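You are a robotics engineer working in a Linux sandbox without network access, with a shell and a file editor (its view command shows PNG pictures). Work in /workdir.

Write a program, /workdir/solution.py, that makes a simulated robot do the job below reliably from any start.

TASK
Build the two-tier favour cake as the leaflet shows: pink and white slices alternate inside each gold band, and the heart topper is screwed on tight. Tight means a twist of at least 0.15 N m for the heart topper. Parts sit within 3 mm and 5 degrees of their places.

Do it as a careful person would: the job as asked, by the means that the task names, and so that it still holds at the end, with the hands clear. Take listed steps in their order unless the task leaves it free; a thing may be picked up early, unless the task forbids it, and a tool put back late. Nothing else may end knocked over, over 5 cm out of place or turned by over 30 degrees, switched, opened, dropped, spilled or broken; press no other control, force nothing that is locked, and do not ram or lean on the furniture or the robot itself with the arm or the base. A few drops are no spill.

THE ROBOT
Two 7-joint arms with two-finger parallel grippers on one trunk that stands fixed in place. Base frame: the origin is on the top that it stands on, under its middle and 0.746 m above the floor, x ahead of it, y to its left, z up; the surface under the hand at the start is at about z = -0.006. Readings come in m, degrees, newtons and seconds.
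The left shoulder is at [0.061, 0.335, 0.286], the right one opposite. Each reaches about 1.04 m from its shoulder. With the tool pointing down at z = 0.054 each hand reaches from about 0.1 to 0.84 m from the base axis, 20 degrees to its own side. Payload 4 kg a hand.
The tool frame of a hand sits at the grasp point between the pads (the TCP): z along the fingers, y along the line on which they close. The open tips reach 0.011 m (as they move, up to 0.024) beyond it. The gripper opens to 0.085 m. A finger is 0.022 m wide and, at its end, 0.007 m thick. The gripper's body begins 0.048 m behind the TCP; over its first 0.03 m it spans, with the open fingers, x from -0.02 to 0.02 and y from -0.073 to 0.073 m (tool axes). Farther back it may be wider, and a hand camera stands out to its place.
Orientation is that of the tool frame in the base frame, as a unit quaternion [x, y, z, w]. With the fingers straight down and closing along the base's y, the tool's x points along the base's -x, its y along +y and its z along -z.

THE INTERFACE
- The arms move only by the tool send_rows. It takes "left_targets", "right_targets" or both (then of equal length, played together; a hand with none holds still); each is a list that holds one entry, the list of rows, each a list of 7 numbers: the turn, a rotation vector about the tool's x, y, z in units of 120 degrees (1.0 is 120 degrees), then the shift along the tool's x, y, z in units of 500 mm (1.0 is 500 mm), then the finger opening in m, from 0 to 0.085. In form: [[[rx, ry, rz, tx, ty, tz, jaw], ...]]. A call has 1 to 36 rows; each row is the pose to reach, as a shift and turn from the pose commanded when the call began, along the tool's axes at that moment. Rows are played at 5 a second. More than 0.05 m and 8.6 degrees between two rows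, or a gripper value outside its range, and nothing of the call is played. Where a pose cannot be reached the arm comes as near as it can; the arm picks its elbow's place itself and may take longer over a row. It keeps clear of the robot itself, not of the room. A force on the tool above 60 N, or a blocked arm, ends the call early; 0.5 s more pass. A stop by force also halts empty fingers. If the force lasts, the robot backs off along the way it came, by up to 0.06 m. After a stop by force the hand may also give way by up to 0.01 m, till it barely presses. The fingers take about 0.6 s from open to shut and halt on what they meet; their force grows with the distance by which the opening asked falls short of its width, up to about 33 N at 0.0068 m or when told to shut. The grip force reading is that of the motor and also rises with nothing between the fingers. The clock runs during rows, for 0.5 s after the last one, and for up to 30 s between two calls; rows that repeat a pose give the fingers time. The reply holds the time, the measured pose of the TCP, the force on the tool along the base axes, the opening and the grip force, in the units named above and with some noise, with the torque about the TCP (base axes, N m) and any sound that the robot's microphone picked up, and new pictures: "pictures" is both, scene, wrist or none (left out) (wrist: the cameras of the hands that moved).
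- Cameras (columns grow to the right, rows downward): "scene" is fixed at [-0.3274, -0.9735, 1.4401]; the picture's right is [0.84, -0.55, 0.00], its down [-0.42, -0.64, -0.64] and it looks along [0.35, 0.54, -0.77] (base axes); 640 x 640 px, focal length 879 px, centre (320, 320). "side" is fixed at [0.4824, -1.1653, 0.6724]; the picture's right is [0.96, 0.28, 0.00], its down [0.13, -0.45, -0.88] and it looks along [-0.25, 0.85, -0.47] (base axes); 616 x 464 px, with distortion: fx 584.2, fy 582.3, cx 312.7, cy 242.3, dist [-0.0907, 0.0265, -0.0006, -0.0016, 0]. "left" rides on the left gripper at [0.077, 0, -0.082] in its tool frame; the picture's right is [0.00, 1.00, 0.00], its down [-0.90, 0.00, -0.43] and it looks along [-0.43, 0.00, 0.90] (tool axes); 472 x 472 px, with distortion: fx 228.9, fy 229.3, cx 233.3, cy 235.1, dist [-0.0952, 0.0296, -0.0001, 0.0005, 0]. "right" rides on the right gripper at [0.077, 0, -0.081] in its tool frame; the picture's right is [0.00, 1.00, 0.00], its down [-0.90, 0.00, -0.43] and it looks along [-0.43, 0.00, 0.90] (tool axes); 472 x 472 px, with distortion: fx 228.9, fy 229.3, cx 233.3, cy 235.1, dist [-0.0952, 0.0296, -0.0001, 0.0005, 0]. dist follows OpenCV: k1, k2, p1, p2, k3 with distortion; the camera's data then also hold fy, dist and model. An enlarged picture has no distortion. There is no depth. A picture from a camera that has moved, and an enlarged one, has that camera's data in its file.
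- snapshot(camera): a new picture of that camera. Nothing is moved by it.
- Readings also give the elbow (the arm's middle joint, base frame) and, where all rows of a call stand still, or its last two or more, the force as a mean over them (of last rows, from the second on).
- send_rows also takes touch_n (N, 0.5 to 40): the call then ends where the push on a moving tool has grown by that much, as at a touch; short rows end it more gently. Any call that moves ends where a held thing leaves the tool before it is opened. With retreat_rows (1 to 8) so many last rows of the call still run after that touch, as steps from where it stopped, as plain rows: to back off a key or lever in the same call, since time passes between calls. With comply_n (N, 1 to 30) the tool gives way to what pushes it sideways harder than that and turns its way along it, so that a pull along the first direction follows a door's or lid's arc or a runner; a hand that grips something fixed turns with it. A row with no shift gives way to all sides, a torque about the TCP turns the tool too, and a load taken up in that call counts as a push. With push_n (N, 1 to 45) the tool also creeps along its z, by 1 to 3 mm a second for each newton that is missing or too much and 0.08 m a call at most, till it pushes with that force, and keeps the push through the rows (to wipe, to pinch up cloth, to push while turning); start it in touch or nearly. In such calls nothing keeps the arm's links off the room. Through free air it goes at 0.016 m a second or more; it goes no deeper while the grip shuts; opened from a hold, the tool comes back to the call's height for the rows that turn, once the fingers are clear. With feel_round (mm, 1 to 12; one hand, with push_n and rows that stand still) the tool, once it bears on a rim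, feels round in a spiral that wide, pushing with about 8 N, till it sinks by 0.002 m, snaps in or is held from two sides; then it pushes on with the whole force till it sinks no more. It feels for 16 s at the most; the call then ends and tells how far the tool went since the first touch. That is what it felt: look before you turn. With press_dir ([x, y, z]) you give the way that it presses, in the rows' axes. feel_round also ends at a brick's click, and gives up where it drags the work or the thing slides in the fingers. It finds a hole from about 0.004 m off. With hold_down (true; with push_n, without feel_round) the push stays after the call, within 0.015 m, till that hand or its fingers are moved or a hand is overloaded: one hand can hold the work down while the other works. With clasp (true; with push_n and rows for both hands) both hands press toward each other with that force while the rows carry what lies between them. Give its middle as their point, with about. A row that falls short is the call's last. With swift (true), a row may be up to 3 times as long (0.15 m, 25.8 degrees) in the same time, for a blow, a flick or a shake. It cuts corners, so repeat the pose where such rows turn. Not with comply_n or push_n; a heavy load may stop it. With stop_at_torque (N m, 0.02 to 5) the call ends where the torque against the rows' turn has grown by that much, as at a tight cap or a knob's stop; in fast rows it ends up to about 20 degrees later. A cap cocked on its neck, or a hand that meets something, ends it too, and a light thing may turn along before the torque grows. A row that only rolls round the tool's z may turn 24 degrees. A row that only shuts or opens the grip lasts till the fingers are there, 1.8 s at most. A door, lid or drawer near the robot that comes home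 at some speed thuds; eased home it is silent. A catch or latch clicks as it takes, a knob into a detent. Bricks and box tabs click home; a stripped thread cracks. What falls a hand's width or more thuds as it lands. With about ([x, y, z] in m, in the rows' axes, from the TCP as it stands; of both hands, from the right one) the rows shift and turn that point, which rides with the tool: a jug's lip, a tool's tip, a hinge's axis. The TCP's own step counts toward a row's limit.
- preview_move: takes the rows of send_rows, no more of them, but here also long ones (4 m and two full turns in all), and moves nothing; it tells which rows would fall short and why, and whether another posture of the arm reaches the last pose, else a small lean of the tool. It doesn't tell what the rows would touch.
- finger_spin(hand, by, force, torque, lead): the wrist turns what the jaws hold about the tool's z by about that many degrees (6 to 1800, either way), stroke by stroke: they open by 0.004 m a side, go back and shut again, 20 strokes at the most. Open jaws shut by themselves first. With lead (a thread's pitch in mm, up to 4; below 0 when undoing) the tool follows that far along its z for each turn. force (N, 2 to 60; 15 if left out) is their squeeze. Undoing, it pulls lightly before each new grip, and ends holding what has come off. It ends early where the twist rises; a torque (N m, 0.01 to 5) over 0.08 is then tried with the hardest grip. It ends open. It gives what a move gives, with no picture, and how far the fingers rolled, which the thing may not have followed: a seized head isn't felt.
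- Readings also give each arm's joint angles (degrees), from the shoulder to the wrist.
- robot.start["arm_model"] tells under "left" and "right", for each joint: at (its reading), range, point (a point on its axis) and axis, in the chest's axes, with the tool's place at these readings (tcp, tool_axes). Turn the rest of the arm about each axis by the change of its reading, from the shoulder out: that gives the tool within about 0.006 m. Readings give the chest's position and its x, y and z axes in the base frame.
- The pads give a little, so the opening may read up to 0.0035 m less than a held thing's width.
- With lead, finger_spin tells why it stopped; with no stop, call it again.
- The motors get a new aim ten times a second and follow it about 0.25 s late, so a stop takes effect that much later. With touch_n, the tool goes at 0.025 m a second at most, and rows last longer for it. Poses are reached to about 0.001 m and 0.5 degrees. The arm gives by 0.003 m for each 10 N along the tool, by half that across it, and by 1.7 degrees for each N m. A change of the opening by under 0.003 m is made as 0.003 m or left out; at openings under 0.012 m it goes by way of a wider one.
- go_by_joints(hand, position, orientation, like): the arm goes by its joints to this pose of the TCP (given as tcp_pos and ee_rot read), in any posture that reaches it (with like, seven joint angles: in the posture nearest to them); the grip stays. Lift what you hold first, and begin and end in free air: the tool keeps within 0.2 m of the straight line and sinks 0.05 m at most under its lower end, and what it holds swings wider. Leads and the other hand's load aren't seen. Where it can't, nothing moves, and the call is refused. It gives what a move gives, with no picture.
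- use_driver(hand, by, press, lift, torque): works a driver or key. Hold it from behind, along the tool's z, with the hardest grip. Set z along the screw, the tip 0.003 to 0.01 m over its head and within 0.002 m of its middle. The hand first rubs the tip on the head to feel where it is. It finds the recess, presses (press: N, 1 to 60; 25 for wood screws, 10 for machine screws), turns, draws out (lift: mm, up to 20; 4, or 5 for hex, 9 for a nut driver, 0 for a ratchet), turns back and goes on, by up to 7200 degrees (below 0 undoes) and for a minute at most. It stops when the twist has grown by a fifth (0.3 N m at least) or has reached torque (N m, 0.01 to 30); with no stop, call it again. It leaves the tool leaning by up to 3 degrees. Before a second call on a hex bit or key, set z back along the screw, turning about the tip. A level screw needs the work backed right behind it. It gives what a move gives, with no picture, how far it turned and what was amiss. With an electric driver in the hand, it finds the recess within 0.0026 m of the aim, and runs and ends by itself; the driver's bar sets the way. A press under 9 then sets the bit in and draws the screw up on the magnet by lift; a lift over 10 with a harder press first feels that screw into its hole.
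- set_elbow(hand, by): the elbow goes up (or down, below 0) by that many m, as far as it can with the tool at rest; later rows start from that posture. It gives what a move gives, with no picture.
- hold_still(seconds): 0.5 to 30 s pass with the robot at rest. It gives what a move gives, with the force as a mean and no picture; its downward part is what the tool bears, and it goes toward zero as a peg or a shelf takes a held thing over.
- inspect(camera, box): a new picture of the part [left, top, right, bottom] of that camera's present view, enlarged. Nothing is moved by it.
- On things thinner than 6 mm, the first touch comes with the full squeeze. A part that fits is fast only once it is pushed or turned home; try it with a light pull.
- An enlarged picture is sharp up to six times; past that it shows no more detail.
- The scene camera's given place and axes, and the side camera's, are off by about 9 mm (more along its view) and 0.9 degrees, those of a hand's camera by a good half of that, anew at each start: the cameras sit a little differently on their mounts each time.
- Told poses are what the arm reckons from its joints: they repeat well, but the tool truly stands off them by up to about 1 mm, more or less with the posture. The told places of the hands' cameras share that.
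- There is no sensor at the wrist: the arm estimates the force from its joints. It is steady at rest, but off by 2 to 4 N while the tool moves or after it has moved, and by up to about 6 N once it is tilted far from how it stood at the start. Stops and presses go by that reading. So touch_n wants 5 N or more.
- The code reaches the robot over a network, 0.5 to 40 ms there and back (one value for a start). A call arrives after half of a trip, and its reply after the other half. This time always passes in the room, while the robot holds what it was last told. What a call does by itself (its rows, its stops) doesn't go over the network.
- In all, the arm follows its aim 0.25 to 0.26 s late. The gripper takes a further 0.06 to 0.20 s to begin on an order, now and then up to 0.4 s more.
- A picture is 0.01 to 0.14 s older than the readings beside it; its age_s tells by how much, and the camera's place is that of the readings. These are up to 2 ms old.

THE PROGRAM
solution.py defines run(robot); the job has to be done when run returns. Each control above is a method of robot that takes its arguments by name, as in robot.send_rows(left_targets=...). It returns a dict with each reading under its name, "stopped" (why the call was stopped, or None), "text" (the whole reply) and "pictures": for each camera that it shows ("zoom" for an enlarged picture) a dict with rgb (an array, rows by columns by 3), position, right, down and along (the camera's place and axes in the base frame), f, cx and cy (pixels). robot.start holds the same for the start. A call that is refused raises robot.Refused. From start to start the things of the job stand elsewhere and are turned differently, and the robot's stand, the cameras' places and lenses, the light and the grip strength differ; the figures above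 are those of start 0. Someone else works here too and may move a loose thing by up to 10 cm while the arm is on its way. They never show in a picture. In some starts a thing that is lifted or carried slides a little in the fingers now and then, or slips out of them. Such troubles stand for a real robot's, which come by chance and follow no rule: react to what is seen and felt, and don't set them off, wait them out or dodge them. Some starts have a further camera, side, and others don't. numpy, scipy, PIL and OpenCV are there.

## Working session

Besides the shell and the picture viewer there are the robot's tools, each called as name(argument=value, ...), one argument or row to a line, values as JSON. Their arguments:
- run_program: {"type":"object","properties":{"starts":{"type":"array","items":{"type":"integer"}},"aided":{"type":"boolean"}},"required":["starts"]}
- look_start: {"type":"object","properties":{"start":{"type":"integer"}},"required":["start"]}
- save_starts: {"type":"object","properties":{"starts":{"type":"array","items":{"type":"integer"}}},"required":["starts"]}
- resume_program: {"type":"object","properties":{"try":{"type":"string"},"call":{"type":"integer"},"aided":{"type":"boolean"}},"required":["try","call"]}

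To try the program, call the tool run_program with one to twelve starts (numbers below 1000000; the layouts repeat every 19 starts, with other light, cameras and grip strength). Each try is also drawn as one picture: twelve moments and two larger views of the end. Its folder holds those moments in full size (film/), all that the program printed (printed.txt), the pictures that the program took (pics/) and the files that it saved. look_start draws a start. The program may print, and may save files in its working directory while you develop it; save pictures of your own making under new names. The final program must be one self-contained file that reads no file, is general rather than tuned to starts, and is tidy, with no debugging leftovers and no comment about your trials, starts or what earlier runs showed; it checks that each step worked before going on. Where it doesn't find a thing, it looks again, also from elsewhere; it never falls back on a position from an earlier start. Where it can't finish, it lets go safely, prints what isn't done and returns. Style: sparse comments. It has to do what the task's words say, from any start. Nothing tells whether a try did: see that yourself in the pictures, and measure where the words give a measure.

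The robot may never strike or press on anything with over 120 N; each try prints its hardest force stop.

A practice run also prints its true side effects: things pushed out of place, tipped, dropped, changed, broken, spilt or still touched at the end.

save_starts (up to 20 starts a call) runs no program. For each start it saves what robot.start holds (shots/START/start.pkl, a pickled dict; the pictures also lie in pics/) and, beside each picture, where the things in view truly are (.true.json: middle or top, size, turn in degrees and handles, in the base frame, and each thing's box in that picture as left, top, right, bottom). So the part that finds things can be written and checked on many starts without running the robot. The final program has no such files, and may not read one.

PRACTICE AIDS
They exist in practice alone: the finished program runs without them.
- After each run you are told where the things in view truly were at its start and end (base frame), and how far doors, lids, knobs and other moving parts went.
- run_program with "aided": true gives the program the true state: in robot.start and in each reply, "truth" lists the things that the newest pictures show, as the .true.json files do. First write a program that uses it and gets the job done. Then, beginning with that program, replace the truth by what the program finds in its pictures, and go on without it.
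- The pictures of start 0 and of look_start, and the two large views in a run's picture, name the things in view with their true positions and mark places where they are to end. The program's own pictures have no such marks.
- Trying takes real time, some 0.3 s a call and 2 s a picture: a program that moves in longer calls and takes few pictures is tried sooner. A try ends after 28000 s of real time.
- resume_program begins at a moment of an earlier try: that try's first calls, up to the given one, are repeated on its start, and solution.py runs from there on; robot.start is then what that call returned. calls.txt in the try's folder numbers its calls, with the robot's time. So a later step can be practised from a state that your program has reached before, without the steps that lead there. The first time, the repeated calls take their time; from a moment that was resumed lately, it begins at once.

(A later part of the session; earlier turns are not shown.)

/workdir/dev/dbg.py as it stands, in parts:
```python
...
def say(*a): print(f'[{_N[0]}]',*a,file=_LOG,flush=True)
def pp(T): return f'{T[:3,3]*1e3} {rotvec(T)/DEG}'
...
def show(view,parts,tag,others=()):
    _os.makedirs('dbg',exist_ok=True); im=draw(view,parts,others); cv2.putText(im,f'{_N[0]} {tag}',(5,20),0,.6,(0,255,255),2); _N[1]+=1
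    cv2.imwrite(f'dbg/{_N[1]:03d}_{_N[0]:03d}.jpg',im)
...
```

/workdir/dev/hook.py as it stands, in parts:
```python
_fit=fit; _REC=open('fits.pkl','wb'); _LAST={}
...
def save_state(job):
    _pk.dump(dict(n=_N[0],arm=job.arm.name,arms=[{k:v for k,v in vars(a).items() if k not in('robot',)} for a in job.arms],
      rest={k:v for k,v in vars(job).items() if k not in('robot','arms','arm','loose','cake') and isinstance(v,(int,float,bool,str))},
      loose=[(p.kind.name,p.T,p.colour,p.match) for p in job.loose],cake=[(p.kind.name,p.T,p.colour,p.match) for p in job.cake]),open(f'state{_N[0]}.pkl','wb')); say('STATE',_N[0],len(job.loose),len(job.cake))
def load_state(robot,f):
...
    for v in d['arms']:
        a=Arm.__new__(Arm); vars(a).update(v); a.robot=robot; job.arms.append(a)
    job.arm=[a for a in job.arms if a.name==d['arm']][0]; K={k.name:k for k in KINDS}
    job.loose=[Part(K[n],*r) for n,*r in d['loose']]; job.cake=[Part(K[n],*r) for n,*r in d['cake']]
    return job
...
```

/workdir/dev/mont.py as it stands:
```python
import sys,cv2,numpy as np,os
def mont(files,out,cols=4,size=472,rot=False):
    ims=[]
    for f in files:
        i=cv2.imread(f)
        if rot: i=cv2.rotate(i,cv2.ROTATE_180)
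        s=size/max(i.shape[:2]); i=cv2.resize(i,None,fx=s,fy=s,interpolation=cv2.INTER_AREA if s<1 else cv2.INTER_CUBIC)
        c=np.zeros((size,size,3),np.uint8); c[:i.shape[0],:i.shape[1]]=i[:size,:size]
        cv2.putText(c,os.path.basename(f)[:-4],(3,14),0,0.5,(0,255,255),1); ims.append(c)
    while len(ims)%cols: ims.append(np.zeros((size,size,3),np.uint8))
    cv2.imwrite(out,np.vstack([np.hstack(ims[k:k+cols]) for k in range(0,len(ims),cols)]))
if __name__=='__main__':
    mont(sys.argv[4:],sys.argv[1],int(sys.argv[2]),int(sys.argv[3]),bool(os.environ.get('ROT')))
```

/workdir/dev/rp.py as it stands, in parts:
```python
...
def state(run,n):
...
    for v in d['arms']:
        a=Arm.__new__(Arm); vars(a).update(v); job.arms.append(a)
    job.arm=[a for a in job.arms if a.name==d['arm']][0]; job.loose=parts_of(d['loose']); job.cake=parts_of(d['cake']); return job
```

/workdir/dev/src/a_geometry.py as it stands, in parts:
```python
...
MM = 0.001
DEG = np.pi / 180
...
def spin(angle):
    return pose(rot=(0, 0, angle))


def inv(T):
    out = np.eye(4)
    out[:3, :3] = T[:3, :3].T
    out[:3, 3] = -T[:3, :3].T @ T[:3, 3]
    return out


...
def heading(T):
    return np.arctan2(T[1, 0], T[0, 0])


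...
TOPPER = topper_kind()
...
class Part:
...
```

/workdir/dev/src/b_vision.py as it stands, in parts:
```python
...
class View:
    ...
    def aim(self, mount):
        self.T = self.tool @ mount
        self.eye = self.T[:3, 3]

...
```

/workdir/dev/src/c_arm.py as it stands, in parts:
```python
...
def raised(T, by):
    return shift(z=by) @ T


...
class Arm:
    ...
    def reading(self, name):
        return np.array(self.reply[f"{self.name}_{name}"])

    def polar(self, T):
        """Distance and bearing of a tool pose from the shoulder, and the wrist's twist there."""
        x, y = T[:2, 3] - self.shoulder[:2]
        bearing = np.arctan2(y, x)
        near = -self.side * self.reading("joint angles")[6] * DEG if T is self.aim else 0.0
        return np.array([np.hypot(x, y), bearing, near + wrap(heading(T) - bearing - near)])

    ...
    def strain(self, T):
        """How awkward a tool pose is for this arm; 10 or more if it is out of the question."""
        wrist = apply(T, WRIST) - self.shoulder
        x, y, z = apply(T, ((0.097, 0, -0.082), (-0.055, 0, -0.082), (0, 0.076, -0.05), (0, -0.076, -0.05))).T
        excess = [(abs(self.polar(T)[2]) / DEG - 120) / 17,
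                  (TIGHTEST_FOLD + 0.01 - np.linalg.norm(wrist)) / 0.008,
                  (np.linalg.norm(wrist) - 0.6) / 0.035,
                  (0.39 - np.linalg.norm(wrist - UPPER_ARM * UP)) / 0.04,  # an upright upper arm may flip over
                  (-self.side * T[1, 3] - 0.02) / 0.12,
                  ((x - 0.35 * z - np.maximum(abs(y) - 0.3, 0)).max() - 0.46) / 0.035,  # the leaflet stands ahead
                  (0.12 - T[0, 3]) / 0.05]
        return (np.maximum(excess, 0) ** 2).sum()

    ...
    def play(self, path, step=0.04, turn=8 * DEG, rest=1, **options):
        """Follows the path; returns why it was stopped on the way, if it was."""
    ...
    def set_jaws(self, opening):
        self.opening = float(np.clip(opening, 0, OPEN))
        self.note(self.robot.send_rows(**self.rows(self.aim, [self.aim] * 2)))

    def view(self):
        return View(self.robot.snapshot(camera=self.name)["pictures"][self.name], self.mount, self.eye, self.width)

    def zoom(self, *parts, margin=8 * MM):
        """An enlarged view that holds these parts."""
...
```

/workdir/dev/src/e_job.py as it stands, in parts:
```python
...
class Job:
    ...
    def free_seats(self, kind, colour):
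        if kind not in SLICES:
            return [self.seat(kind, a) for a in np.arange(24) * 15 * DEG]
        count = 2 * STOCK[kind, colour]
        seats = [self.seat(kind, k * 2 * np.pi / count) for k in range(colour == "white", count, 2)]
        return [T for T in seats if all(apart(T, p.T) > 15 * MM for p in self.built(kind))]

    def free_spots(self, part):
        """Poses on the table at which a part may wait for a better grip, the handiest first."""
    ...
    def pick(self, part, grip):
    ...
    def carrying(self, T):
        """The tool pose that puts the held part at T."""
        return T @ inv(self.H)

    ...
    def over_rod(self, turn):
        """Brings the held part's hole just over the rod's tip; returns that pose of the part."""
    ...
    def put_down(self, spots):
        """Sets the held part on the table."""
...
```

```bash
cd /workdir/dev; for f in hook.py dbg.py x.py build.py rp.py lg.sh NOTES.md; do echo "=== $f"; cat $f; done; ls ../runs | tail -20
```

```text
=== hook.py
_fit=fit; _REC=open('fits.pkl','wb'); _LAST={}
def _ser(ps): return [(p.kind.name,p.T,p.colour,p.match) for p in ps]
def fit(views,parts,others,spread,reaches,frame=None,*more):
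    import sys; who=sys._getframe(1).f_code.co_name
    T0=parts[0].T; v=views[0]
    if who not in('detect','refresh') and _LAST.get('v') is not v:
        _pk.dump(dict(n=_N[0],who=who.replace('fit_held','measure_held'),view={k:x for k,x in vars(v).items() if k not in('image','gripper')},width=_LAST['w'],parts=_ser(parts),others=_ser(others)),_REC); _REC.flush()
    out=_fit(views,parts,others,spread,reaches,frame,*more)
    if who not in('detect','refresh'): _LAST['v']=v
    if who not in('detect','refresh','find_fallen','fit_held'):
        D=inv(frame)@parts[0].T@inv(T0)@frame if frame is not None else shift(*-T0[:3,3])@parts[0].T@inv(T0)@shift(*T0[:3,3])
        say(' ',who,parts[0],'at',parts[0].T[:3,3]*1e3,'d',pp(D),'m %.2f s %.2f'%out[:2]); out[0]<0.8 and show(views[0],parts,f'{who} {out[0]:.2f}',others)
    return out
_vi=View.__init__
def _vinit(s,picture,mount,eye,opening): _LAST['w']=opening; _vi(s,picture,mount,eye,opening)
View.__init__=_vinit
_mh=Job.measure_held
def _mh2(s):
    H=s.H; _LAST['v']=None
    try: _mh(s)
    finally:
        v=_LAST['v']
        if v:
            D=s.H@inv(H); p=replace(s.held,T=v.tool@s.H); m=_fit([v],[replace(p)],s.cake if p.kind in BANDS else [],(0,)*6,(1,)); big=np.linalg.norm(D[:3,3])>1.8*MM or np.linalg.norm(rotvec(D))>1.8*DEG
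            say('  held',p,'d',pp(D),'m %.2f s %.2f'%m,'SLIDE'*bool(big))
            if big or m[0]<0.75: show(v,[p],f'held {m[0]:.2f}',s.cake)
Job.measure_held=_mh2
def _ti(s,msg): Exception.__init__(s,msg); say('TROUBLE',msg)
Trouble.__init__=_ti
def _wrap(cls,name,after):
    f=getattr(cls,name)
    def g(self,*a,**k):
        r=f(self,*a,**k); after(self,r,*a,**k); return r
    setattr(cls,name,g)
def _pl(self,p,*a,**k):
    if p: say('PLAN',p.part,p.arm.name,'from',p.start[:2,3]*1e3,'to',p.goal[:3,3]*1e3,round(heading(p.goal)/DEG),'facing',round(heading(p.grip.G)/DEG),'tilt',round(p.grip.tilt/DEG),'cost %.1f'%p.cost)
    else: say('NO PLAN',a[0],a[0].T[:2,3]*1e3)
_wrap(Job,'plan',_pl)
_wrap(Arm,'set_jaws',lambda s,r,w:say('  jaws',round(w*1e3,1),round(s.width*1e3,1),s.reading('gripper_force'),s.reading('wrist_force')))
def _py(s,r,path,**k):
    if k.get('touch_n') or r: say('  guarded',bool(r),'err',(s.T[:3,3]-path[-1][:3,3])*1e3,s.reading('wrist_force'))
_wrap(Arm,'play',_py)
_wrap(Arm,'unwind',lambda s,r:say('  UNWIND',s.reading('joint angles'),s.T[:3,3]*1e3))
_le=Arm.lift_elbow
def _le2(s):
    j,T=s.reading('joint angles'),s.T; _le(s); say('  elbow',j.round(),s.reading('joint angles').round(),pp(inv(T)@s.T))
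Arm.lift_elbow=_le2
def save_state(job):
    _pk.dump(dict(n=_N[0],arm=job.arm.name,arms=[{k:v for k,v in vars(a).items() if k not in('robot',)} for a in job.arms],
      rest={k:v for k,v in vars(job).items() if k not in('robot','arms','arm','loose','cake') and isinstance(v,(int,float,bool,str))},
      loose=[(p.kind.name,p.T,p.colour,p.match) for p in job.loose],cake=[(p.kind.name,p.T,p.colour,p.match) for p in job.cake]),open(f'state{_N[0]}.pkl','wb')); say('STATE',_N[0],len(job.loose),len(job.cake))
def load_state(robot,f):
    d=_pk.load(open(f,'rb')); job=Job.__new__(Job); job.robot=robot; job.held=None; job.tried=Counter(); job.came_from=[]; job.H=np.eye(4); _N[0]=d['n']; job.arms=[]; vars(job).update(d['rest'])
    for v in d['arms']:
        a=Arm.__new__(Arm); vars(a).update(v); a.robot=robot; job.arms.append(a)
    job.arm=[a for a in job.arms if a.name==d['arm']][0]; K={k.name:k for k in KINDS}
    job.loose=[Part(K[n],*r) for n,*r in d['loose']]; job.cake=[Part(K[n],*r) for n,*r in d['cake']]
    return job
_wrap(Job,'add',lambda s,r,*a,**k:save_state(s))
def _sv(s,r):
    for a in s.arms: say(a.name,a.eye[:3,3]*1e3,rotvec(a.eye)*1e3,round(a.table*1e3,1))
    say('lacking',[(k.name,c) for k,c in STOCK if s.lacking(k,c)]); save_state(s)
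_wrap(Job,'survey',_sv)
_run=run
def run(robot):
    try: _run(Spy(robot))
    except Trouble as e: print(e)
    except _Limit: print('LIMIT')
    except Exception as e:
        import traceback; say('CRASH',traceback.format_exc()[-900:]); print('CRASH',repr(e)[:100])
    say('END'); say('real',round(_os.stat('log.txt').st_mtime-_T0),'cpu',round(_tm.process_time()))
=== dbg.py
import pickle as _pk, os as _os, time as _tm
_T0=_tm.time(); _MAX=[1000,2400]
class _Limit(BaseException): pass
np.set_printoptions(precision=1,suppress=True,linewidth=200)
_LOG=open('log.txt','w'); _N=[0,0]
_T0=_os.stat('log.txt').st_mtime
def say(*a): print(f'[{_N[0]}]',*a,file=_LOG,flush=True)
def pp(T): return f'{T[:3,3]*1e3} {rotvec(T)/DEG}'
def draw(view,parts,others=(),scale=1.5):
    im=view.image-12; im=np.clip(im[...,::-1]*min(1.6,240/np.percentile(im,99)),0,255).astype(np.uint8); im=cv2.resize(im,None,fx=scale,fy=scale,interpolation=cv2.INTER_CUBIC)
    so=view.solids(list(parts)+list(others))
    for p in parts:
        e=Edges(view,p,so,0.001)
        if not len(e.local): continue
        for q,h in zip((view.project(apply(p.T,e.local))+0.5)*scale-0.5,e.hit): cv2.circle(im,tuple(np.round(q).astype(int)),1,(0,255,0) if h else (0,0,255),-1)
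    return im
def show(view,parts,tag,others=()):
    _os.makedirs('dbg',exist_ok=True); im=draw(view,parts,others); cv2.putText(im,f'{_N[0]} {tag}',(5,20),0,.6,(0,255,255),2); _N[1]+=1
    cv2.imwrite(f'dbg/{_N[1]:03d}_{_N[0]:03d}.jpg',im)
class Spy:
    def __init__(s,r): s.r=r; s.start=r.start; s.Refused=r.Refused
    def __getattr__(s,k):
        def call(**kw):
            if _N[0]>_MAX[0] or _os.stat('log.txt').st_mtime-_T0>_MAX[1]: raise _Limit()
            _N[0]+=1
            try: rep=getattr(s.r,k)(**kw)
            except s.Refused as e: say('TEXT refused',k,e); raise
            if k=='preview_move' and 'short' in rep['text']: say('preview',rep['text'][:300].replace('\n',' '))
            if rep.get('stopped'): say('STOP',rep['stopped'][:150])
            for l in rep['text'].split('\n'):
                if any(w in l for w in('sound','heard','out of reach','microphone')) and k!='preview_move': say('TEXT',l[:200])
            return rep
        return call
=== x.py
def _run(robot):
    job=load_state(robot,'/workdir/runs/017_start6/state52.pkl'); job.finish()
=== build.py
import glob,sys
s=''.join(open(f).read() for f in sorted(glob.glob('/workdir/dev/src/*.py')))
for t in sys.argv[1:]: s+='\n\n'+open('/workdir/dev/'+t).read()
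compile(s,'solution.py','exec'); open('/workdir/solution.py','w').write(s); print(len(s.split('\n')),'lines')
=== rp.py
"""replay: recs(run) -> logged fits with their views"""
import glob,json,pickle,sys,os
exec(''.join(open(f).read() for f in sorted(glob.glob('/workdir/dev/src/*.py'))))
_d=open('/workdir/dev/dbg.py').read(); exec(_d[_d.index('def pp'):_d.index('def show')]); np.set_printoptions(precision=1,suppress=True,linewidth=200)
K={k.name:k for k in KINDS}
def parts_of(L): return [Part(K[n],*r) for n,*r in L]
def recs(run,upto=2000):
    run='/workdir/runs/'+run; J=[(f,json.load(open(f))) for f in sorted(glob.glob(run+'/pics/*_zoom.json'),key=lambda f:int(os.path.basename(f).split('_')[0]))[:700]]
    f=open(run+'/fits.pkl','rb'); k=0
    while True:
        try: r=pickle.load(f)
        except Exception: return
        if r['n']>upto: return
        for i in range(k,len(J)):
            j=J[i][1]
            if abs(j['f']-r['view']['focal'][0])<0.06 and abs(j['cx']-.5-r['view']['centre'][0])<0.06 and abs(j['cy']-.5-r['view']['centre'][1])<0.06: break
        else: continue
        k=i+1; r['file']=J[i][0][:-4]+'png'; r['parts']=parts_of(r['parts']); r['others']=parts_of(r['others']); r['part']=r['parts'][0]; yield r
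def view_of(r):
    v=View.__new__(View); vars(v).update(r['view']); rgb=cv2.imread(r['file'])[...,::-1]
    v.image=cv2.GaussianBlur(rgb.astype(np.float32),(0,0),0.8)+12; v.gripper=(hand_shape(round(r['width'],3),1.3*MM,wrist=False),v.tool); return v
def sheet(ims,cols=3,size=520,out='/tmp/m.png'):
    L=[]
    for im,tag in ims:
        im=cv2.resize(im,(size,size),interpolation=cv2.INTER_AREA); cv2.putText(im,str(tag),(5,18),0,.55,(0,255,255),2); L.append(im)
    L+=[np.zeros_like(L[0])]*(-len(L)%cols); cv2.imwrite(out,np.vstack([np.hstack(L[i:i+cols]) for i in range(0,len(L),cols)]))
def state(run,n):
    d=pickle.load(open(f'/workdir/runs/{run}/state{n}.pkl','rb')); job=Job.__new__(Job); job.held=None; job.tried=Counter(); job.H=np.eye(4); job.arms=[]; vars(job).update(d['rest'])
    for v in d['arms']:
        a=Arm.__new__(Arm); vars(a).update(v); job.arms.append(a)
    job.arm=[a for a in job.arms if a.name==d['arm']][0]; job.loose=parts_of(d['loose']); job.cake=parts_of(d['cake']); return job
=== lg.sh
#!/bin/bash
# lg.sh run [from to]: digest, or the log between two calls
if [ -n "$2" ]; then awk -F'[][]' -v a=$2 -v b=$3 '$2>=a&&$2<=b' /workdir/runs/$1/log.txt | grep -v STOP | sed 's/  */ /g; s/-0\. /0 /g; s/\. / /g' | cut -c1-${W:-130}; exit; fi
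for d in /workdir/runs/$1*; do echo "== $(basename $d) $(grep STATE $d/log.txt | tail -1) $(tail -1 $d/log.txt)"; grep -E "TROUBLE|SLIDE|NO PLAN|TEXT|CRASH|lacking \[\(|CHECK" $d/log.txt | sed 's/  */ /g; s/the force on the tool changed.*/touch/; s/; the commanded.*//' | cut -c1-130 | head -${H:-12}; done
=== NOTES.md
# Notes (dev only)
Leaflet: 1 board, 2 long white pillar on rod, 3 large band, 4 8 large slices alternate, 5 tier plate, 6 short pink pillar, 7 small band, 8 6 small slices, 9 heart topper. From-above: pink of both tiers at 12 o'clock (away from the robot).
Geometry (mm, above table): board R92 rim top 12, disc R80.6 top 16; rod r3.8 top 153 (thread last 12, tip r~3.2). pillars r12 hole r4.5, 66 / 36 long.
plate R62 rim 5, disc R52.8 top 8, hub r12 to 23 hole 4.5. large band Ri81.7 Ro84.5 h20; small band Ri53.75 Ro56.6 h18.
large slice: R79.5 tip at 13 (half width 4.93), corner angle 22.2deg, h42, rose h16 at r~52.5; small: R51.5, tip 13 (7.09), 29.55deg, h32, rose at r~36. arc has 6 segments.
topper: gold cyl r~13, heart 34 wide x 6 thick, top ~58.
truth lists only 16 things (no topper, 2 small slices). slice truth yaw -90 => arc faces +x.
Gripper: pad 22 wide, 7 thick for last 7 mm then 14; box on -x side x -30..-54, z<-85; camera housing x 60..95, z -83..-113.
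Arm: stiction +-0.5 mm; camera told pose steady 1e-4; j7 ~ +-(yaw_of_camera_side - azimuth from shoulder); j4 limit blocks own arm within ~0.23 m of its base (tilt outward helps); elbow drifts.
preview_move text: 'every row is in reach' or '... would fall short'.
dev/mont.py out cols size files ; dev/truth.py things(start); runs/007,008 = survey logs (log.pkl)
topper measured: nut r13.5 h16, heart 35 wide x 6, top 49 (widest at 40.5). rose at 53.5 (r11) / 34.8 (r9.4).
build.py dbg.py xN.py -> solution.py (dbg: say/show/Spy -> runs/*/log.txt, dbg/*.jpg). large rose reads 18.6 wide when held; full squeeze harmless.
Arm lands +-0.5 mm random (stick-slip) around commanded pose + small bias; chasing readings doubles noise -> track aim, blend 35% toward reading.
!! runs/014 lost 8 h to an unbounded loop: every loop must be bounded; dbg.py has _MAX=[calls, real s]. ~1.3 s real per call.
008_start6
008_start7
008_start9
009_start0
010_start0
011_start0
012_start0
013_start0
014_start0
014_start1
014_start2
015_start1
015_start3
015_start6
015_start9
016_start1
017_start3
017_start6
017_start9
018_start6
```

View /workdir/start0/pics/000_scene.png

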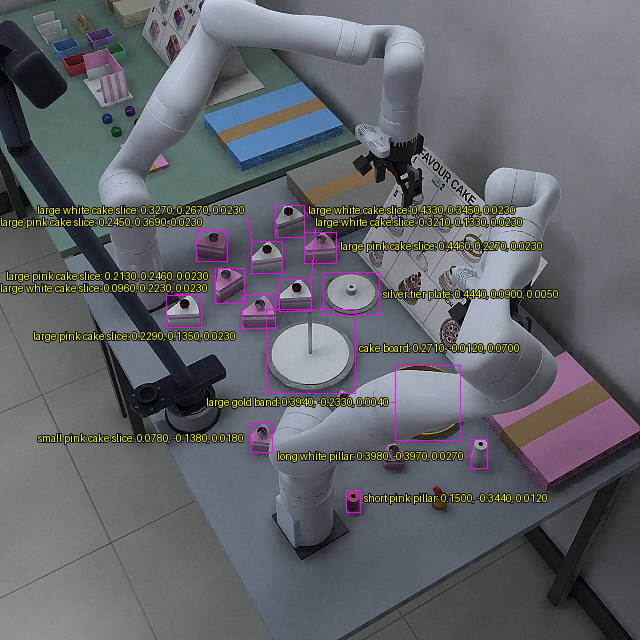

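```bash
cd /workdir/dev; cat > x.py <<'E'
def _run(robot):
    job=load_state(robot,'/workdir/runs/018_start6/state439.pkl')
    part=[p for p in job.loose if p.kind is TOPPER][0]
    plan=job.plan(part,job.free_seats(TOPPER,'red'))
    job.pick(part,plan.grip); arm=job.arm
    seats=job.free_seats(TOPPER,'red')
    seat=min(seats,key=lambda T:abs(arm.polar(job.carrying(T))[2]-95*DEG))
    over=job.over_rod(heading(seat))
    def rep(tag): say(tag,'z %.2f'%(((arm.T@job.H)[2,3]-arm.table)*1e3),'xy',((arm.T@job.H)[:2,3]-over[:2,3])*1e3,'tw %.1f'%(arm.polar(arm.T)[2]/DEG),'F',arm.reading('wrist_force'),'M',np.round(arm.reading('ft_torque')*1e3),'w %.1f'%(arm.width*1e3),arm.reply['time_s'])
    rep('over')
    _pk.dump((job.H,over),open('H.pkl','wb')); save_state(job)
    arm.play([job.carrying(raised(over,-8*MM))],step=1*MM,touch_n=6); rep('touch'); say(arm.reply['text'])
    show(arm.view(),[replace(part,T=arm.T@job.H)]+job.cake,'touch')
    for k in range(6):
        r=arm.play([arm.aim@spin(30*DEG)],turn=6*DEG,push_n=6,stop_at_torque=0.1,rest=3); rep('turn')
        if k==0: say(arm.reply['text'])
        if r: break
    show(arm.view(),[replace(part,T=arm.T@job.H)]+job.cake,'turned')
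    robot.snapshot(camera='scene')
E
python build.py dbg.py hook.py x.py; python - <<'E'
import pickle
s=pickle.load(open('/workdir/shots/6/start.pkl','rb')); print(s['arm_model']['right']['range'])
E
```

```text
1448 lines
[[-175.0, 175.0], [-126.0, 126.0], [-175.0, 175.0], [2.0, 145.0], [-175.0, 175.0], [-117.0, 117.0], [-175.0, 175.0]]
```

resume_program(
  try="018_start6",
  call=439,
)

```text
start 6: the program ran to its end; ended at 731 s after 43 calls; force stops 0; side effects: none; picture: runs/019_start6/film.png
truly, at the start (base frame, m): cake board middle [0.286, 0.047, 0.073], turned -100.0 degrees; long white pillar middle [0.287, -0.355, 0.03], turned -65.0 degrees; large gold band middle [0.379, -0.188, 0.007], turned -100.0 degrees; silver tier plate middle [0.472, 0.103, 0.008], turned -102.0 degrees; short pink pillar middle [0.154, -0.339, 0.015], turned -76.0 degrees; small gold band middle [0.363, -0.204, 0.006], turned -92.0 degrees; large pink cake slice middle [0.22, 0.202, 0.026], turned -102.0 degrees; large white cake slice middle [0.188, 0.419, 0.026], turned -77.0 degrees; large pink cake slice middle [0.263, 0.314, 0.026], turned -100.0 degrees; large white cake slice middle [0.36, 0.186, 0.026], turned -105.0 degrees; large pink cake slice middle [0.385, 0.395, 0.026], turned -67.0 degrees; large white cake slice middle [0.348, 0.274, 0.026], turned -102.0 degrees; large pink cake slice middle [0.448, 0.259, 0.026], turned -109.0 degrees; large white cake slice middle [0.496, 0.348, 0.026], turned -126.0 degrees; small pink cake slice middle [0.185, -0.154, 0.021], turned -101.0 degrees; small white cake slice middle [0.098, 0.037, 0.021], turned -64.0 degrees
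truly, at the end (base frame, m): cake board middle [0.287, 0.048, 0.073], turned -100.0 degrees; long white pillar middle [0.286, 0.048, 0.047], turned -67.0 degrees; large gold band middle [0.288, 0.047, 0.02], turned 20.0 degrees; silver tier plate middle [0.286, 0.049, 0.091], turned 47.0 degrees; short pink pillar middle [0.288, 0.048, 0.121], turned -139.0 degrees; small gold band middle [0.286, 0.048, 0.093], turned 22.0 degrees; large pink cake slice middle [0.288, 0.001, 0.043], turned 180.0 degrees; large white cake slice middle [0.254, 0.013, 0.043], turned 135.0 degrees; large pink cake slice middle [0.241, 0.047, 0.043], turned 90.0 degrees; large white cake slice middle [0.32, 0.081, 0.043], turned -45.0 degrees; large pink cake slice middle [0.287, 0.094, 0.043], turned 0.0 degrees; large white cake slice middle [0.321, 0.015, 0.043], turned -135.0 degrees; large pink cake slice middle [0.333, 0.048, 0.043], turned -90.0 degrees; large white cake slice middle [0.255, 0.081, 0.043], turned 45.0 degrees; small pink cake slice middle [0.27, 0.077, 0.111], turned 31.0 degrees; small white cake slice middle [0.303, 0.077, 0.111], turned -29.0 degrees
CRASH AttributeError("'NoneType' object has no attribute 'grip'")
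```

```bash
cd /workdir/dev; cut -c1-330 ../runs/019_start6/log.txt | head -8; tail -12 ../runs/019_start6/log.txt | cut -c1-200; cat > /tmp/q.py <<'E'
exec(open('/workdir/dev/rp.py').read())
job=state('018_start6',439)
for p in job.loose: print(p,pp(p.T))
for a in job.arms: print(a.name,a.shoulder,pp(a.aim),a.reading('joint angles'))
E
python /tmp/q.py
```

```text
[441] preview left hand would fall short: row 20 (row 20: the arm would meet the other arm; short by 0.023 m and 0.0 degrees; another posture of the arm reaches the last pose)
[443] preview left hand would fall short: row 20 (row 20: the arm would meet the other arm; short by 0.023 m and 0.0 degrees; another posture of the arm reaches the last pose)
[445] preview left hand would fall short: row 20 (row 20: the arm would meet the other arm; short by 0.023 m and 0.0 degrees; another posture of the arm reaches the last pose)
[447] preview left hand would fall short: row 20 (row 20: the arm would meet the other arm; short by 0.023 m and 0.0 degrees; another posture of the arm reaches the last pose)
[449] preview left hand would fall short: row 20 (row 20: the arm would meet the other arm; short by 0.023 m and 0.0 degrees; another posture of the arm reaches the last pose)
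[451] preview left hand would fall short: row 20 (row 20: the arm would meet the other arm; short by 0.023 m and 0.0 degrees; another posture of the arm reaches the last pose)
[453] preview left hand would fall short: row 20 (row 20: the arm would meet the other arm; short by 0.023 m and 0.0 degrees; another posture of the arm reaches the last pose)
[455] preview left hand would fall short: row 20 (row 20: the arm would meet the other arm; short by 0.023 m and 0.0 degrees; another posture of the arm reaches the last pose)
[482] NO PLAN red heart topper [  82.3 -167. ]
[482] CRASH Traceback (most recent call last):
  File "solution.py", line 1421, in run
    try: _run(Spy(robot))
         ~~~~^^^^^^^^^^^^
  File "solution.py", line 1433, in _run
    job.pick(part,plan.grip); arm=job.arm
                  ^^^^^^^^^
AttributeError: 'NoneType' object has no attribute 'grip'

[482] END
[482] real 623 cpu 1
red heart topper [  82.3 -167.    -3.5] [ 0.   0.  76.2]
left [0.1 0.3 0.3] [330.6 600.  299.7] [180.   -0.1  -0.1] [-23.   11.6  27.1  96.   -5.5  73.9  51.4]
right [ 0.1 -0.3  0.3] [304.3  81.8 206.6] [-137.6 -115.4   -0.6] [ 74.7  28.5  24.1  89.9 -13.   63.7  32.4]
```

```bash
cd /workdir/dev; python - <<'E'
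s=open('src/c_arm.py').read()
s=s.replace("""                  (0.12 - T[0, 3]) / 0.05]
""","""                  (0.11 - np.hypot(x - self.shoulder[0], y + self.shoulder[1]).min()) / 0.005,  # the other arm's foot
                  (0.12 - T[0, 3]) / 0.05]
""")
open('src/c_arm.py','w').write(s)
s=open('x.py').read()
s=s.replace("""    plan=job.plan(part,job.free_seats(TOPPER,'red'))
""","""    plan=job.plan(part,job.free_spots(part)[:30]); job.pick(part,plan.grip); job.put_down([plan.goal]); save_state(job)
    plan=job.plan(part,job.free_seats(TOPPER,'red'))
""")
open('x.py','w').write(s)
E
python build.py dbg.py hook.py x.py
```

```text
1450 lines
```

resume_program(
  try="018_start6",
  call=439,
)

```text
start 6: the program ran to its end; ended at 782 s after 41 calls; force stops 0; side effects: cake topper is still touched; picture: runs/020_start6/film.png
truly, at the start (base frame, m): cake board middle [0.286, 0.047, 0.073], turned -100.0 degrees; long white pillar middle [0.287, -0.355, 0.03], turned -65.0 degrees; large gold band middle [0.379, -0.188, 0.007], turned -100.0 degrees; silver tier plate middle [0.472, 0.103, 0.008], turned -102.0 degrees; short pink pillar middle [0.154, -0.339, 0.015], turned -76.0 degrees; small gold band middle [0.363, -0.204, 0.006], turned -92.0 degrees; large pink cake slice middle [0.22, 0.202, 0.026], turned -102.0 degrees; large white cake slice middle [0.188, 0.419, 0.026], turned -77.0 degrees; large pink cake slice middle [0.263, 0.314, 0.026], turned -100.0 degrees; large white cake slice middle [0.36, 0.186, 0.026], turned -105.0 degrees; large pink cake slice middle [0.385, 0.395, 0.026], turned -67.0 degrees; large white cake slice middle [0.348, 0.274, 0.026], turned -102.0 degrees; large pink cake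 slice middle [0.448, 0.259, 0.026], turned -109.0 degrees; large white cake slice middle [0.496, 0.348, 0.026], turned -126.0 degrees; small pink cake slice middle [0.185, -0.154, 0.021], turned -101.0 degrees; small white cake slice middle [0.098, 0.037, 0.021], turned -64.0 degrees
truly, at the end (base frame, m): cake board middle [0.286, 0.048, 0.073], turned -100.0 degrees; large gold band middle [0.287, 0.048, 0.02], turned 20.0 degrees; silver tier plate middle [0.286, 0.049, 0.091], turned 47.0 degrees; short pink pillar middle [0.287, 0.048, 0.121], turned -139.0 degrees; small gold band middle [0.286, 0.049, 0.093], turned 22.0 degrees; large pink cake slice middle [0.288, 0.001, 0.043], turned 180.0 degrees; large white cake slice middle [0.254, 0.014, 0.043], turned 135.0 degrees; large pink cake slice middle [0.241, 0.047, 0.043], turned 90.0 degrees; large white cake slice middle [0.32, 0.082, 0.043], turned -45.0 degrees; large pink cake slice middle [0.287, 0.095, 0.043], turned 0.0 degrees; large white cake slice middle [0.32, 0.015, 0.043], turned -135.0 degrees; large pink cake slice middle [0.333, 0.048, 0.043], turned -90.0 degrees; large white cake slice middle [0.254, 0.081, 0.043], turned 45.0 degrees; small pink cake slice middle [0.269, 0.077, 0.111], turned 31.0 degrees; small white cake slice middle [0.302, 0.078, 0.111], turned -29.0 degrees; small pink cake slice middle [0.269, 0.02, 0.111], turned 150.0 degrees
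```

```bash
cd /workdir/dev; cut -c1-220 ../runs/020_start6/log.txt | head -90
```

```text
[440] PLAN red heart topper right from [  82.3 -167. ] to [ 200.  -160.    -3.5] 0 facing 0 tilt -18 cost 1.1
[443]   measure red heart topper at [  82.1 -167.    -3.1] d [-0.2 -0.   0.4] [-0.   0.   1.3] m 0.95 s 0.96
[445]   measure red heart topper at [  82.1 -167.    -3.4] d [ 0.   0.1 -0.3] [-0.  0. -0.] m 0.99 s 0.96
[446]   guarded False err [0.  0.1 0.2] [1.6 1.3 0.8]
[447]   jaws 0.0 5.9 35.2 [1.7 1.2 0.9]
[449]   held red heart topper d [-0.3  0.   0.1] [-0.  -0.1  0. ] m 1.00 s 0.58 
[452]   held red heart topper d [-0.1 -0.   0.1] [-0. -0. -0.] m 0.95 s 0.58 
[453]   guarded False err [ 0.1  0.5 -0.2] [ 1.9 -0.8  0.5]
[454]   guarded False err [0.3 0.4 1.2] [ 1.4 -0.7  1. ]
[455]   jaws 10.9 10.8 0.0 [ 1.6 -0.7  0.5]
[457] STATE 457 1 20
[459] PLAN red heart topper left from [ 200. -160.] to [286.4  47.3 138.5] 0 facing 0 tilt 0 cost 1.6
[463]   measure red heart topper at [ 200.3 -159.    -2.6] d [0.3 1.  0.7] [0.  0.  0.2] m 0.99 s 0.97
[465]   measure red heart topper at [ 200.5 -159.1   -2.5] d [ 0.2 -0.2  0.2] [ 0.  0. -0.] m 1.00 s 0.97
[466]   guarded False err [0.3 0.1 0.5] [-1.  -0.7  1.3]
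[467]   jaws 0.0 5.9 34.7 [-1.  -0.7  1.5]
[469]   held red heart topper d [ 0.1  0.2 -0.1] [-0.  -0.1 -0.1] m 0.97 s 0.48 
[471]   held red heart topper d [ 0.   0.  -0.1] [ 0. -0. -0.] m 1.00 s 0.48 
[472]   measure_cake white cake board at [286.4  48.2  -3.3] d [ 0.   0.9 -0. ] [-0.  0. -0.] m 0.85 s 0.18
[474]   held red heart topper d [ 0.1 -0.  -0.1] [ 0.  0. -0.] m 0.97 s 0.48 
[475] over z 156.11 xy [-0.   0.1] tw 96.5 F [-0.3 -0.2  2.3] M [ -50. -160.  330.] w 5.9 777.4
[475] STATE 475 0 20
[476]   guarded False err [0.5 0.3 2. ] [2.  0.4 4.4]
[476] touch z 147.01 xy [0.6 0.3] tw 96.6 F [2.  0.4 4.4] M [230. 110. 160.] w 5.9 780.6
[476] time_s: 780.6
left_tcp_pos: [0.2867, 0.0489, 0.1946]
left_ee_rot: [0.923, 0.384, 0.001, 0.002]
left_wrist_force: [2.0, 0.4, 4.4]
left_ft_torque: [0.23, 0.11, 0.16]
left_grip_width: 0.0059
left_gripper_force: 35.3
left_joint angles: [69.7, 15.2, 23.2, 112.6, -7.4, 53.3, -87.9]
left_elbow: [0.105, 0.2259, 0.691]
right_tcp_pos: [0.3287, -0.6002, 0.301]
right_ee_rot: [1.0, -0.002, -0.001, 0.0]
right_wrist_force: [0.7, -0.3, -2.5]
right_ft_torque: [-0.01, 0.18, 0.17]
right_grip_width: 0.0308
right_gripper_force: 0.0
right_joint angles: [1.9, 15.8, 61.1, 96.9, -14.1, 75.8, 61.6]
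right_elbow: [0.18, -0.335, 0.689]
left joints allow a turn about the tool's z of: [350.0, -150.0]
chest position: [0.0, 0.0, 0.2858]
chest axes: [[1.0, 0.0, 0.0], [0.0, 1.0, 0.0], [0.0, 0.0, 1.0]]
[478] STOP stopped in row 4 (left hand): the torque grew by the amount asked; the commanded pose is now the measured one
[478]   guarded True err [0.4 0.  1.1] [-0.2 -1.   1. ]
[478] turn z 146.91 xy [0.5 0. ] tw 85.3 F [-0.2 -1.   1. ] M [ 150. -250.  270.] w 5.9 781.8
[478] time_s: 781.8
left_tcp_pos: [0.2868, 0.0487, 0.1945]
left_ee_rot: [0.957, 0.291, 0.0, 0.002]
left_wrist_force: [-0.2, -1.0, 1.0]
left_ft_torque: [0.15, -0.25, 0.27]
left_grip_width: 0.0059
left_gripper_force: 35.1
left_joint angles: [67.4, 15.1, 20.5, 112.5, -6.6, 53.3, -77.4]
left_elbow: [0.108, 0.2288, 0.6909]
right_tcp_pos: [0.3287, -0.6002, 0.301]
right_ee_rot: [1.0, -0.002, -0.001, 0.0]
right_wrist_force: [0.7, -0.3, -2.7]
right_ft_torque: [-0.01, 0.18, 0.17]
right_grip_width: 0.0308
right_gripper_force: 0.0
right_joint angles: [1.9, 15.8, 61.1, 96.9, -14.1, 75.8, 61.6]
right_elbow: [0.18, -0.335, 0.689]
left joints allow a turn about the tool's z of: [340.0, -170.0]
chest position: [0.0, 0.0, 0.2858]
chest axes: [[1.0, 0.0, 0.0], [0.0, 1.0, 0.0], [0.0, 0.0, 1.0]]
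stopped in row 4 (left hand): the torque grew by the amount asked; the commanded pose is now the measured one
[480] END
[480] real 77 cpu 3
```

```bash
cd /workdir/dev; ls ../runs/020_start6/dbg ../runs | tail -8; tail -8 ../runs/020_start6/calls.txt | cut -c1-200; python mont.py /tmp/m.png 2 640 ../runs/020_start6/dbg/*.jpg
```

```text
017_start9
018_start6
019_start6
020_start6

../runs/020_start6/dbg:
001_477.jpg
002_479.jpg
473 775.9 s send_rows
474 775.9 s inspect
475 777.4 s send_rows
476 780.6 s send_rows
477 780.6 s snapshot
478 781.8 s send_rows
479 781.9 s snapshot
480 781.9 s snapshot
```

View /tmp/m.png

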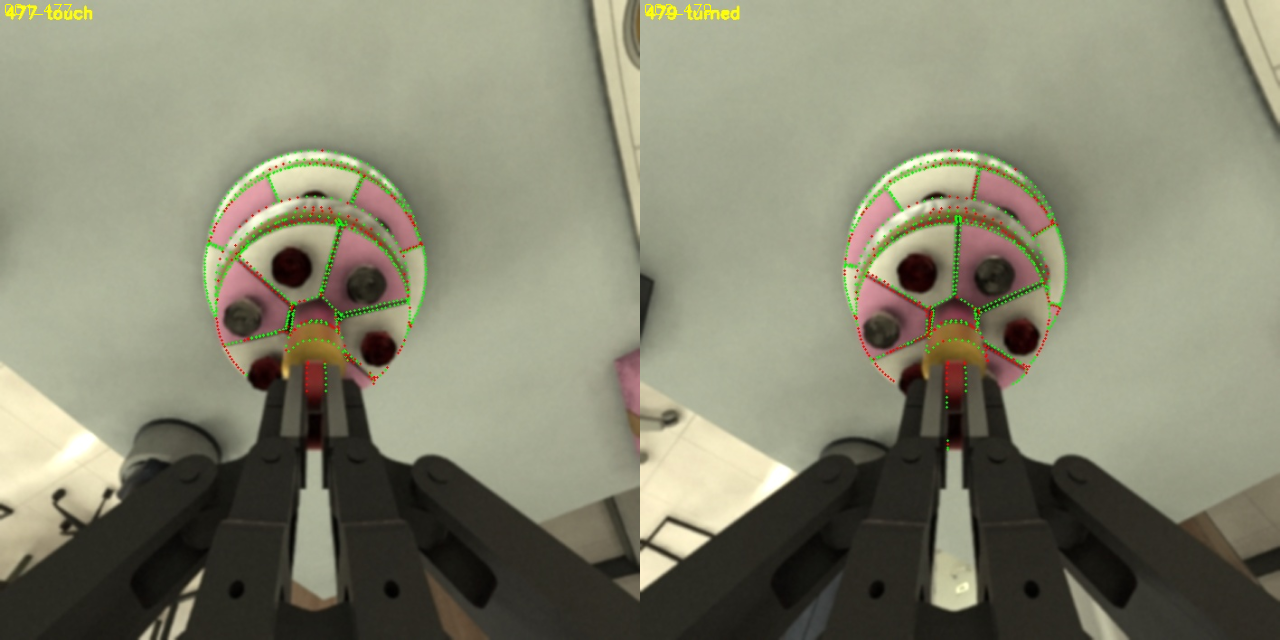

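```bash
cd /workdir/dev; cat > x.py <<'E'
def _run(robot):
    job=load_state(robot,'/workdir/runs/020_start6/state475.pkl'); arm=job.arm
    job.H,over=_pk.load(open('/workdir/runs/020_start6/H.pkl','rb'))
    def rep(tag): say(tag,'z %.2f'%(((arm.T@job.H)[2,3]-arm.table)*1e3),'xy',((arm.T@job.H)[:2,3]-over[:2,3])*1e3,'tw %.1f'%(arm.polar(arm.T)[2]/DEG),'F',arm.reading('wrist_force'),'M',np.round(arm.reading('ft_torque')*1e3),'w %.1f'%(arm.width*1e3),arm.reply['time_s'])
    for a in (5,5,10,30,-5,-5,-10,-30,-20):
        arm.play([arm.aim@spin(a*DEG)],turn=6*DEG,rest=3); rep(f'air {a}')
    for a in (5,15):
        arm.play([arm.aim@spin(a*DEG)],turn=6*DEG,rest=3,stop_at_torque=0.06); rep(f'air stop {a}')
    arm.play([raised(arm.aim,-16*MM)],step=1*MM,touch_n=6); rep('touch')
    for s in range(5):
        for k in range(6):
            r=arm.play([arm.aim@spin(30*DEG)],turn=5*DEG,push_n=8,stop_at_torque=0.3,rest=3); rep('turn')
            if r: break
        if r: break
        arm.set_jaws(0.05); rep('open')
        show(arm.view(),job.cake[:1],'open')
        arm.play([arm.aim@spin(-90*DEG),arm.aim@spin(-180*DEG)],turn=8*DEG); arm.set_jaws(0); rep('shut')
    show(arm.view(),job.cake,'turned')
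E
python build.py dbg.py hook.py x.py
```

```text
1448 lines
```

resume_program(
  try="020_start6",
  call=475,
)

```text
start 6: the program ran to its end; ended at 862 s after 41 calls; force stops 0; side effects: cake topper is still touched; picture: runs/021_start6/film.png
truly, at the start (base frame, m): cake board middle [0.286, 0.047, 0.073], turned -100.0 degrees; long white pillar middle [0.287, -0.355, 0.03], turned -65.0 degrees; large gold band middle [0.379, -0.188, 0.007], turned -100.0 degrees; silver tier plate middle [0.472, 0.103, 0.008], turned -102.0 degrees; short pink pillar middle [0.154, -0.339, 0.015], turned -76.0 degrees; small gold band middle [0.363, -0.204, 0.006], turned -92.0 degrees; large pink cake slice middle [0.22, 0.202, 0.026], turned -102.0 degrees; large white cake slice middle [0.188, 0.419, 0.026], turned -77.0 degrees; large pink cake slice middle [0.263, 0.314, 0.026], turned -100.0 degrees; large white cake slice middle [0.36, 0.186, 0.026], turned -105.0 degrees; large pink cake slice middle [0.385, 0.395, 0.026], turned -67.0 degrees; large white cake slice middle [0.348, 0.274, 0.026], turned -102.0 degrees; large pink cake slice middle [0.448, 0.259, 0.026], turned -109.0 degrees; large white cake slice middle [0.496, 0.348, 0.026], turned -126.0 degrees; small pink cake slice middle [0.185, -0.154, 0.021], turned -101.0 degrees; small white cake slice middle [0.098, 0.037, 0.021], turned -64.0 degrees
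truly, at the end (base frame, m): cake board middle [0.287, 0.048, 0.073], turned -100.0 degrees; large gold band middle [0.288, 0.047, 0.02], turned 20.0 degrees; silver tier plate middle [0.286, 0.048, 0.091], turned 47.0 degrees; short pink pillar middle [0.287, 0.048, 0.121], turned -139.0 degrees; small gold band middle [0.286, 0.048, 0.093], turned 22.0 degrees; large pink cake slice middle [0.288, 0.001, 0.043], turned 180.0 degrees; large white cake slice middle [0.254, 0.014, 0.043], turned 135.0 degrees; large pink cake slice middle [0.241, 0.047, 0.043], turned 90.0 degrees; large white cake slice middle [0.32, 0.081, 0.043], turned -45.0 degrees; large pink cake slice middle [0.287, 0.094, 0.043], turned 0.0 degrees; large white cake slice middle [0.32, 0.015, 0.043], turned -135.0 degrees; large pink cake slice middle [0.333, 0.048, 0.043], turned -90.0 degrees; large white cake slice middle [0.255, 0.081, 0.043], turned 45.0 degrees; small pink cake slice middle [0.269, 0.077, 0.111], turned 31.0 degrees; small white cake slice middle [0.303, 0.077, 0.111], turned -29.0 degrees; small pink cake slice middle [0.269, 0.019, 0.111], turned 150.0 degrees
```

```bash
cd /workdir/dev; grep -v -E "jaws|guarded" ../runs/021_start6/log.txt | sed 's/  */ /g' | cut -c1-160 | head -90
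```

```text
[476] air 5 z 156.11 xy [-0. -0.3] tw 91.8 F [-1.3 0.2 1.1] M [-170. -80. 220.] w 5.9 778.8
[477] air 5 z 156.61 xy [0.3 0.1] tw 86.5 F [-0.9 -1.2 1.2] M [90. 0. 60.] w 5.9 780.1
[478] air 10 z 156.31 xy [ 0.3 -0.3] tw 76.5 F [-0.4 0.2 0. ] M [ -20. -120. 190.] w 5.9 781.6
[479] air 30 z 156.21 xy [-0. -0.2] tw 46.5 F [-1.5 -0.3 -0.2] M [ 30. -220. 110.] w 5.9 783.7
[480] air -5 z 156.11 xy [ 0.1 -0.1] tw 51.5 F [-1.9 -0.6 -0.7] M [ 50. -270. 110.] w 5.9 785.0
[481] air -5 z 156.01 xy [ 0.2 -0.1] tw 56.4 F [-1. -1.1 0.4] M [ 50. -150. 90.] w 5.9 786.3
[482] air -10 z 156.01 xy [ 0.5 -0.1] tw 66.4 F [ 0.1 -2.1 2.1] M [220. 50. 40.] w 5.9 787.8
[483] air -30 z 155.81 xy [ 0.9 -0.3] tw 96.1 F [-0.8 -1.5 0.9] M [ 210. -110. 350.] w 5.9 790.1
[484] air -20 z 156.21 xy [ 0.5 -0.3] tw 116.3 F [ 0.4 -0.3 0.1] M [-120. 80. 220.] w 5.9 792.0
[485] air stop 5 z 156.01 xy [ 0.4 -0.2] tw 111.2 F [-1.7 -1.4 0.5] M [ 60. -300. 170.] w 5.9 793.3
[486] air stop 15 z 156.21 xy [ 0.2 -0.1] tw 96.5 F [-0.8 0.1 1.6] M [ -20. -180. 80.] w 5.9 795.5
[487] STOP stopped in row 12 (left hand): the force on the tool changed by as much as was asked; the commanded pose now lies on the row's line, as far along as 
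[487] touch z 146.91 xy [0.6 0.1] tw 96.5 F [0. 1.1 1.7] M [ -20. -180. 250.] w 5.9 798.3
[488] turn z 146.81 xy [ 0.6 -0.4] tw 66.6 F [0. 2.2 8.3] M [ 310. -160. 200.] w 5.9 800.8
[489] turn z 146.51 xy [ 0.4 -0.4] tw 36.6 F [-0.8 -0.3 7.4] M [ 110. -270. 220.] w 5.9 803.3
[490] turn z 146.41 xy [ 0.1 -0.7] tw 6.6 F [1.6 0.8 7.7] M [-100. 30. 280.] w 5.9 805.8
[491] turn z 146.31 xy [-0.1 -0.6] tw -23.2 F [0.3 1.1 7.1] M [ -50. -180. 230.] w 5.9 808.3
[492] turn z 146.31 xy [-0.4 -0.8] tw -53.2 F [-1.5 0.2 7.8] M [ 130. -100. 220.] w 5.9 810.8
[493] turn z 146.21 xy [-0.5 -0.5] tw -83.2 F [-1.5 1.6 7.8] M [-110. 0. 170.] w 5.9 813.1
[494] open z 146.01 xy [-0.9 -0.6] tw -83.2 F [-0.4 0.8 0.8] M [-150. -100. 150.] w 50.5 814.9
[498] shut z 143.11 xy [ 0.3 -0.2] tw 96.7 F [ 0.1 -1.2 0.8] M [ 60. -130. 120.] w 5.9 822.5
[499] turn z 143.01 xy [ 0.3 -0.5] tw 66.6 F [-3.8 0.1 7.6] M [ 220. -340. 320.] w 5.9 825.2
[500] turn z 142.91 xy [ 0.1 -0.5] tw 36.7 F [-0.6 0. 7. ] M [170. 50. 90.] w 5.9 827.7
[501] turn z 142.81 xy [-0. -0.7] tw 6.6 F [-1.8 1.8 8.2] M [ 0. -130. 110.] w 5.9 830.0
[502] turn z 142.61 xy [ 0.1 -0.7] tw -23.2 F [-1.9 1.3 8.1] M [ 30. -80. 100.] w 5.9 832.7
[503] turn z 142.51 xy [-0.1 -0.5] tw -53.1 F [-1.4 0.8 8.3] M [160. -70. 160.] w 5.9 835.0
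[504] turn z 142.41 xy [-0.1 -0.5] tw -83.2 F [-1.5 1. 7.9] M [-70. 140. 150.] w 5.9 837.3
[505] open z 142.31 xy [-0.2 -0.3] tw -83.3 F [-0.7 -1. 0.5] M [ 60. -150. 110.] w 50.5 839.0
[509] shut z 139.61 xy [ 0.5 -0.6] tw 96.7 F [-0.3 -0.1 -0.4] M [ -70. -190. 150.] w 5.9 846.6
[510] turn z 139.51 xy [ 0.3 -0.8] tw 66.6 F [-1.3 0.3 7.6] M [-20. -10. 160.] w 5.9 849.1
[511] turn z 139.41 xy [-0. -0.8] tw 36.6 F [-1.1 1.6 8.5] M [-80. 0. 260.] w 5.9 851.8
[512] turn z 139.31 xy [-0. -0.7] tw 6.8 F [-3. 1.2 7.3] M [-200. -140. 330.] w 5.9 854.1
[513] turn z 139.21 xy [ 0. -0.5] tw -23.3 F [-3.2 2.3 9.3] M [-100. -100. 100.] w 5.9 856.6
[514] turn z 139.11 xy [ 0. -0.4] tw -53.3 F [-0.2 1. 8.2] M [-10. 170. 70.] w 5.9 859.5
[515] STOP stopped in row 7 (left hand): the torque grew by the amount asked; the commanded pose is now the measured one
[515] turn z 139.11 xy [ 0.1 -0.3] tw -79.8 F [-1. -0.4 0.6] M [ -10. -250. 140.] w 5.9 862.5
[516] END
[516] real 299 cpu 1
```

```bash
cd /workdir/dev
cat > x.py <<'E'
def _run(robot):
    job=load_state(robot,'/workdir/runs/020_start6/state475.pkl'); arm=job.arm
    job.H,over=_pk.load(open('/workdir/runs/020_start6/H.pkl','rb'))
    def rep(tag): say(tag,'z %.1f'%(((arm.T@job.H)[2,3]-arm.table)*1e3),'tw %.1f'%(arm.polar(arm.T)[2]/DEG),'F',arm.reading('wrist_force'),'M %.2f'%arm.reading('ft_torque')[2],'w %.1f'%(arm.width*1e3),arm.reading('gripper_force'))
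    arm.play([raised(arm.aim,-16*MM)],step=1*MM,touch_n=6); rep('touch'); T0=arm.T
    for s in range(11):
        n=1 if s<7 else 12
        for k in range(n):
            r=arm.play([arm.aim@spin(90*DEG/n),arm.aim@spin(179.9*DEG/n)],turn=(12 if n==1 else 3)*DEG,push_n=8,stop_at_torque=1.5,rest=3); rep(f'turn{s}')
            if r: break
        if r: break
        arm.set_jaws(0.05)
        B=raised(T0,-0.625*MM*(s+1))
        arm.play([B@spin(90*DEG),B],turn=8*DEG); rep('back'); arm.aim=arm.T; arm.play([B])
        v=arm.zoom(job.cake[0]); c=[replace(p) for p in job.cake]; t=Part(TOPPER,B@job.H); m=_fit([v],c,[t],(2,2,0.1,0,0,10),(8,8,6,4,3,2,1.5,1,1)); say('cake',m,pp(inv(job.cake[0].T)@c[0].T))
        if s>6: show(v,c,'cake')
        v=arm.zoom(t); m=_fit([v],[t],c,(1,1,2,0,0,5),(3,3,2,1.5,1,1)); say('topper',m,t.T[:3,3]*1e3-(0,0,arm.table*1e3))
        if s==3: show(v,[t],'topper')
        arm.set_jaws(0)
E
python build.py dbg.py hook.py x.py
```

```text
1449 lines
```

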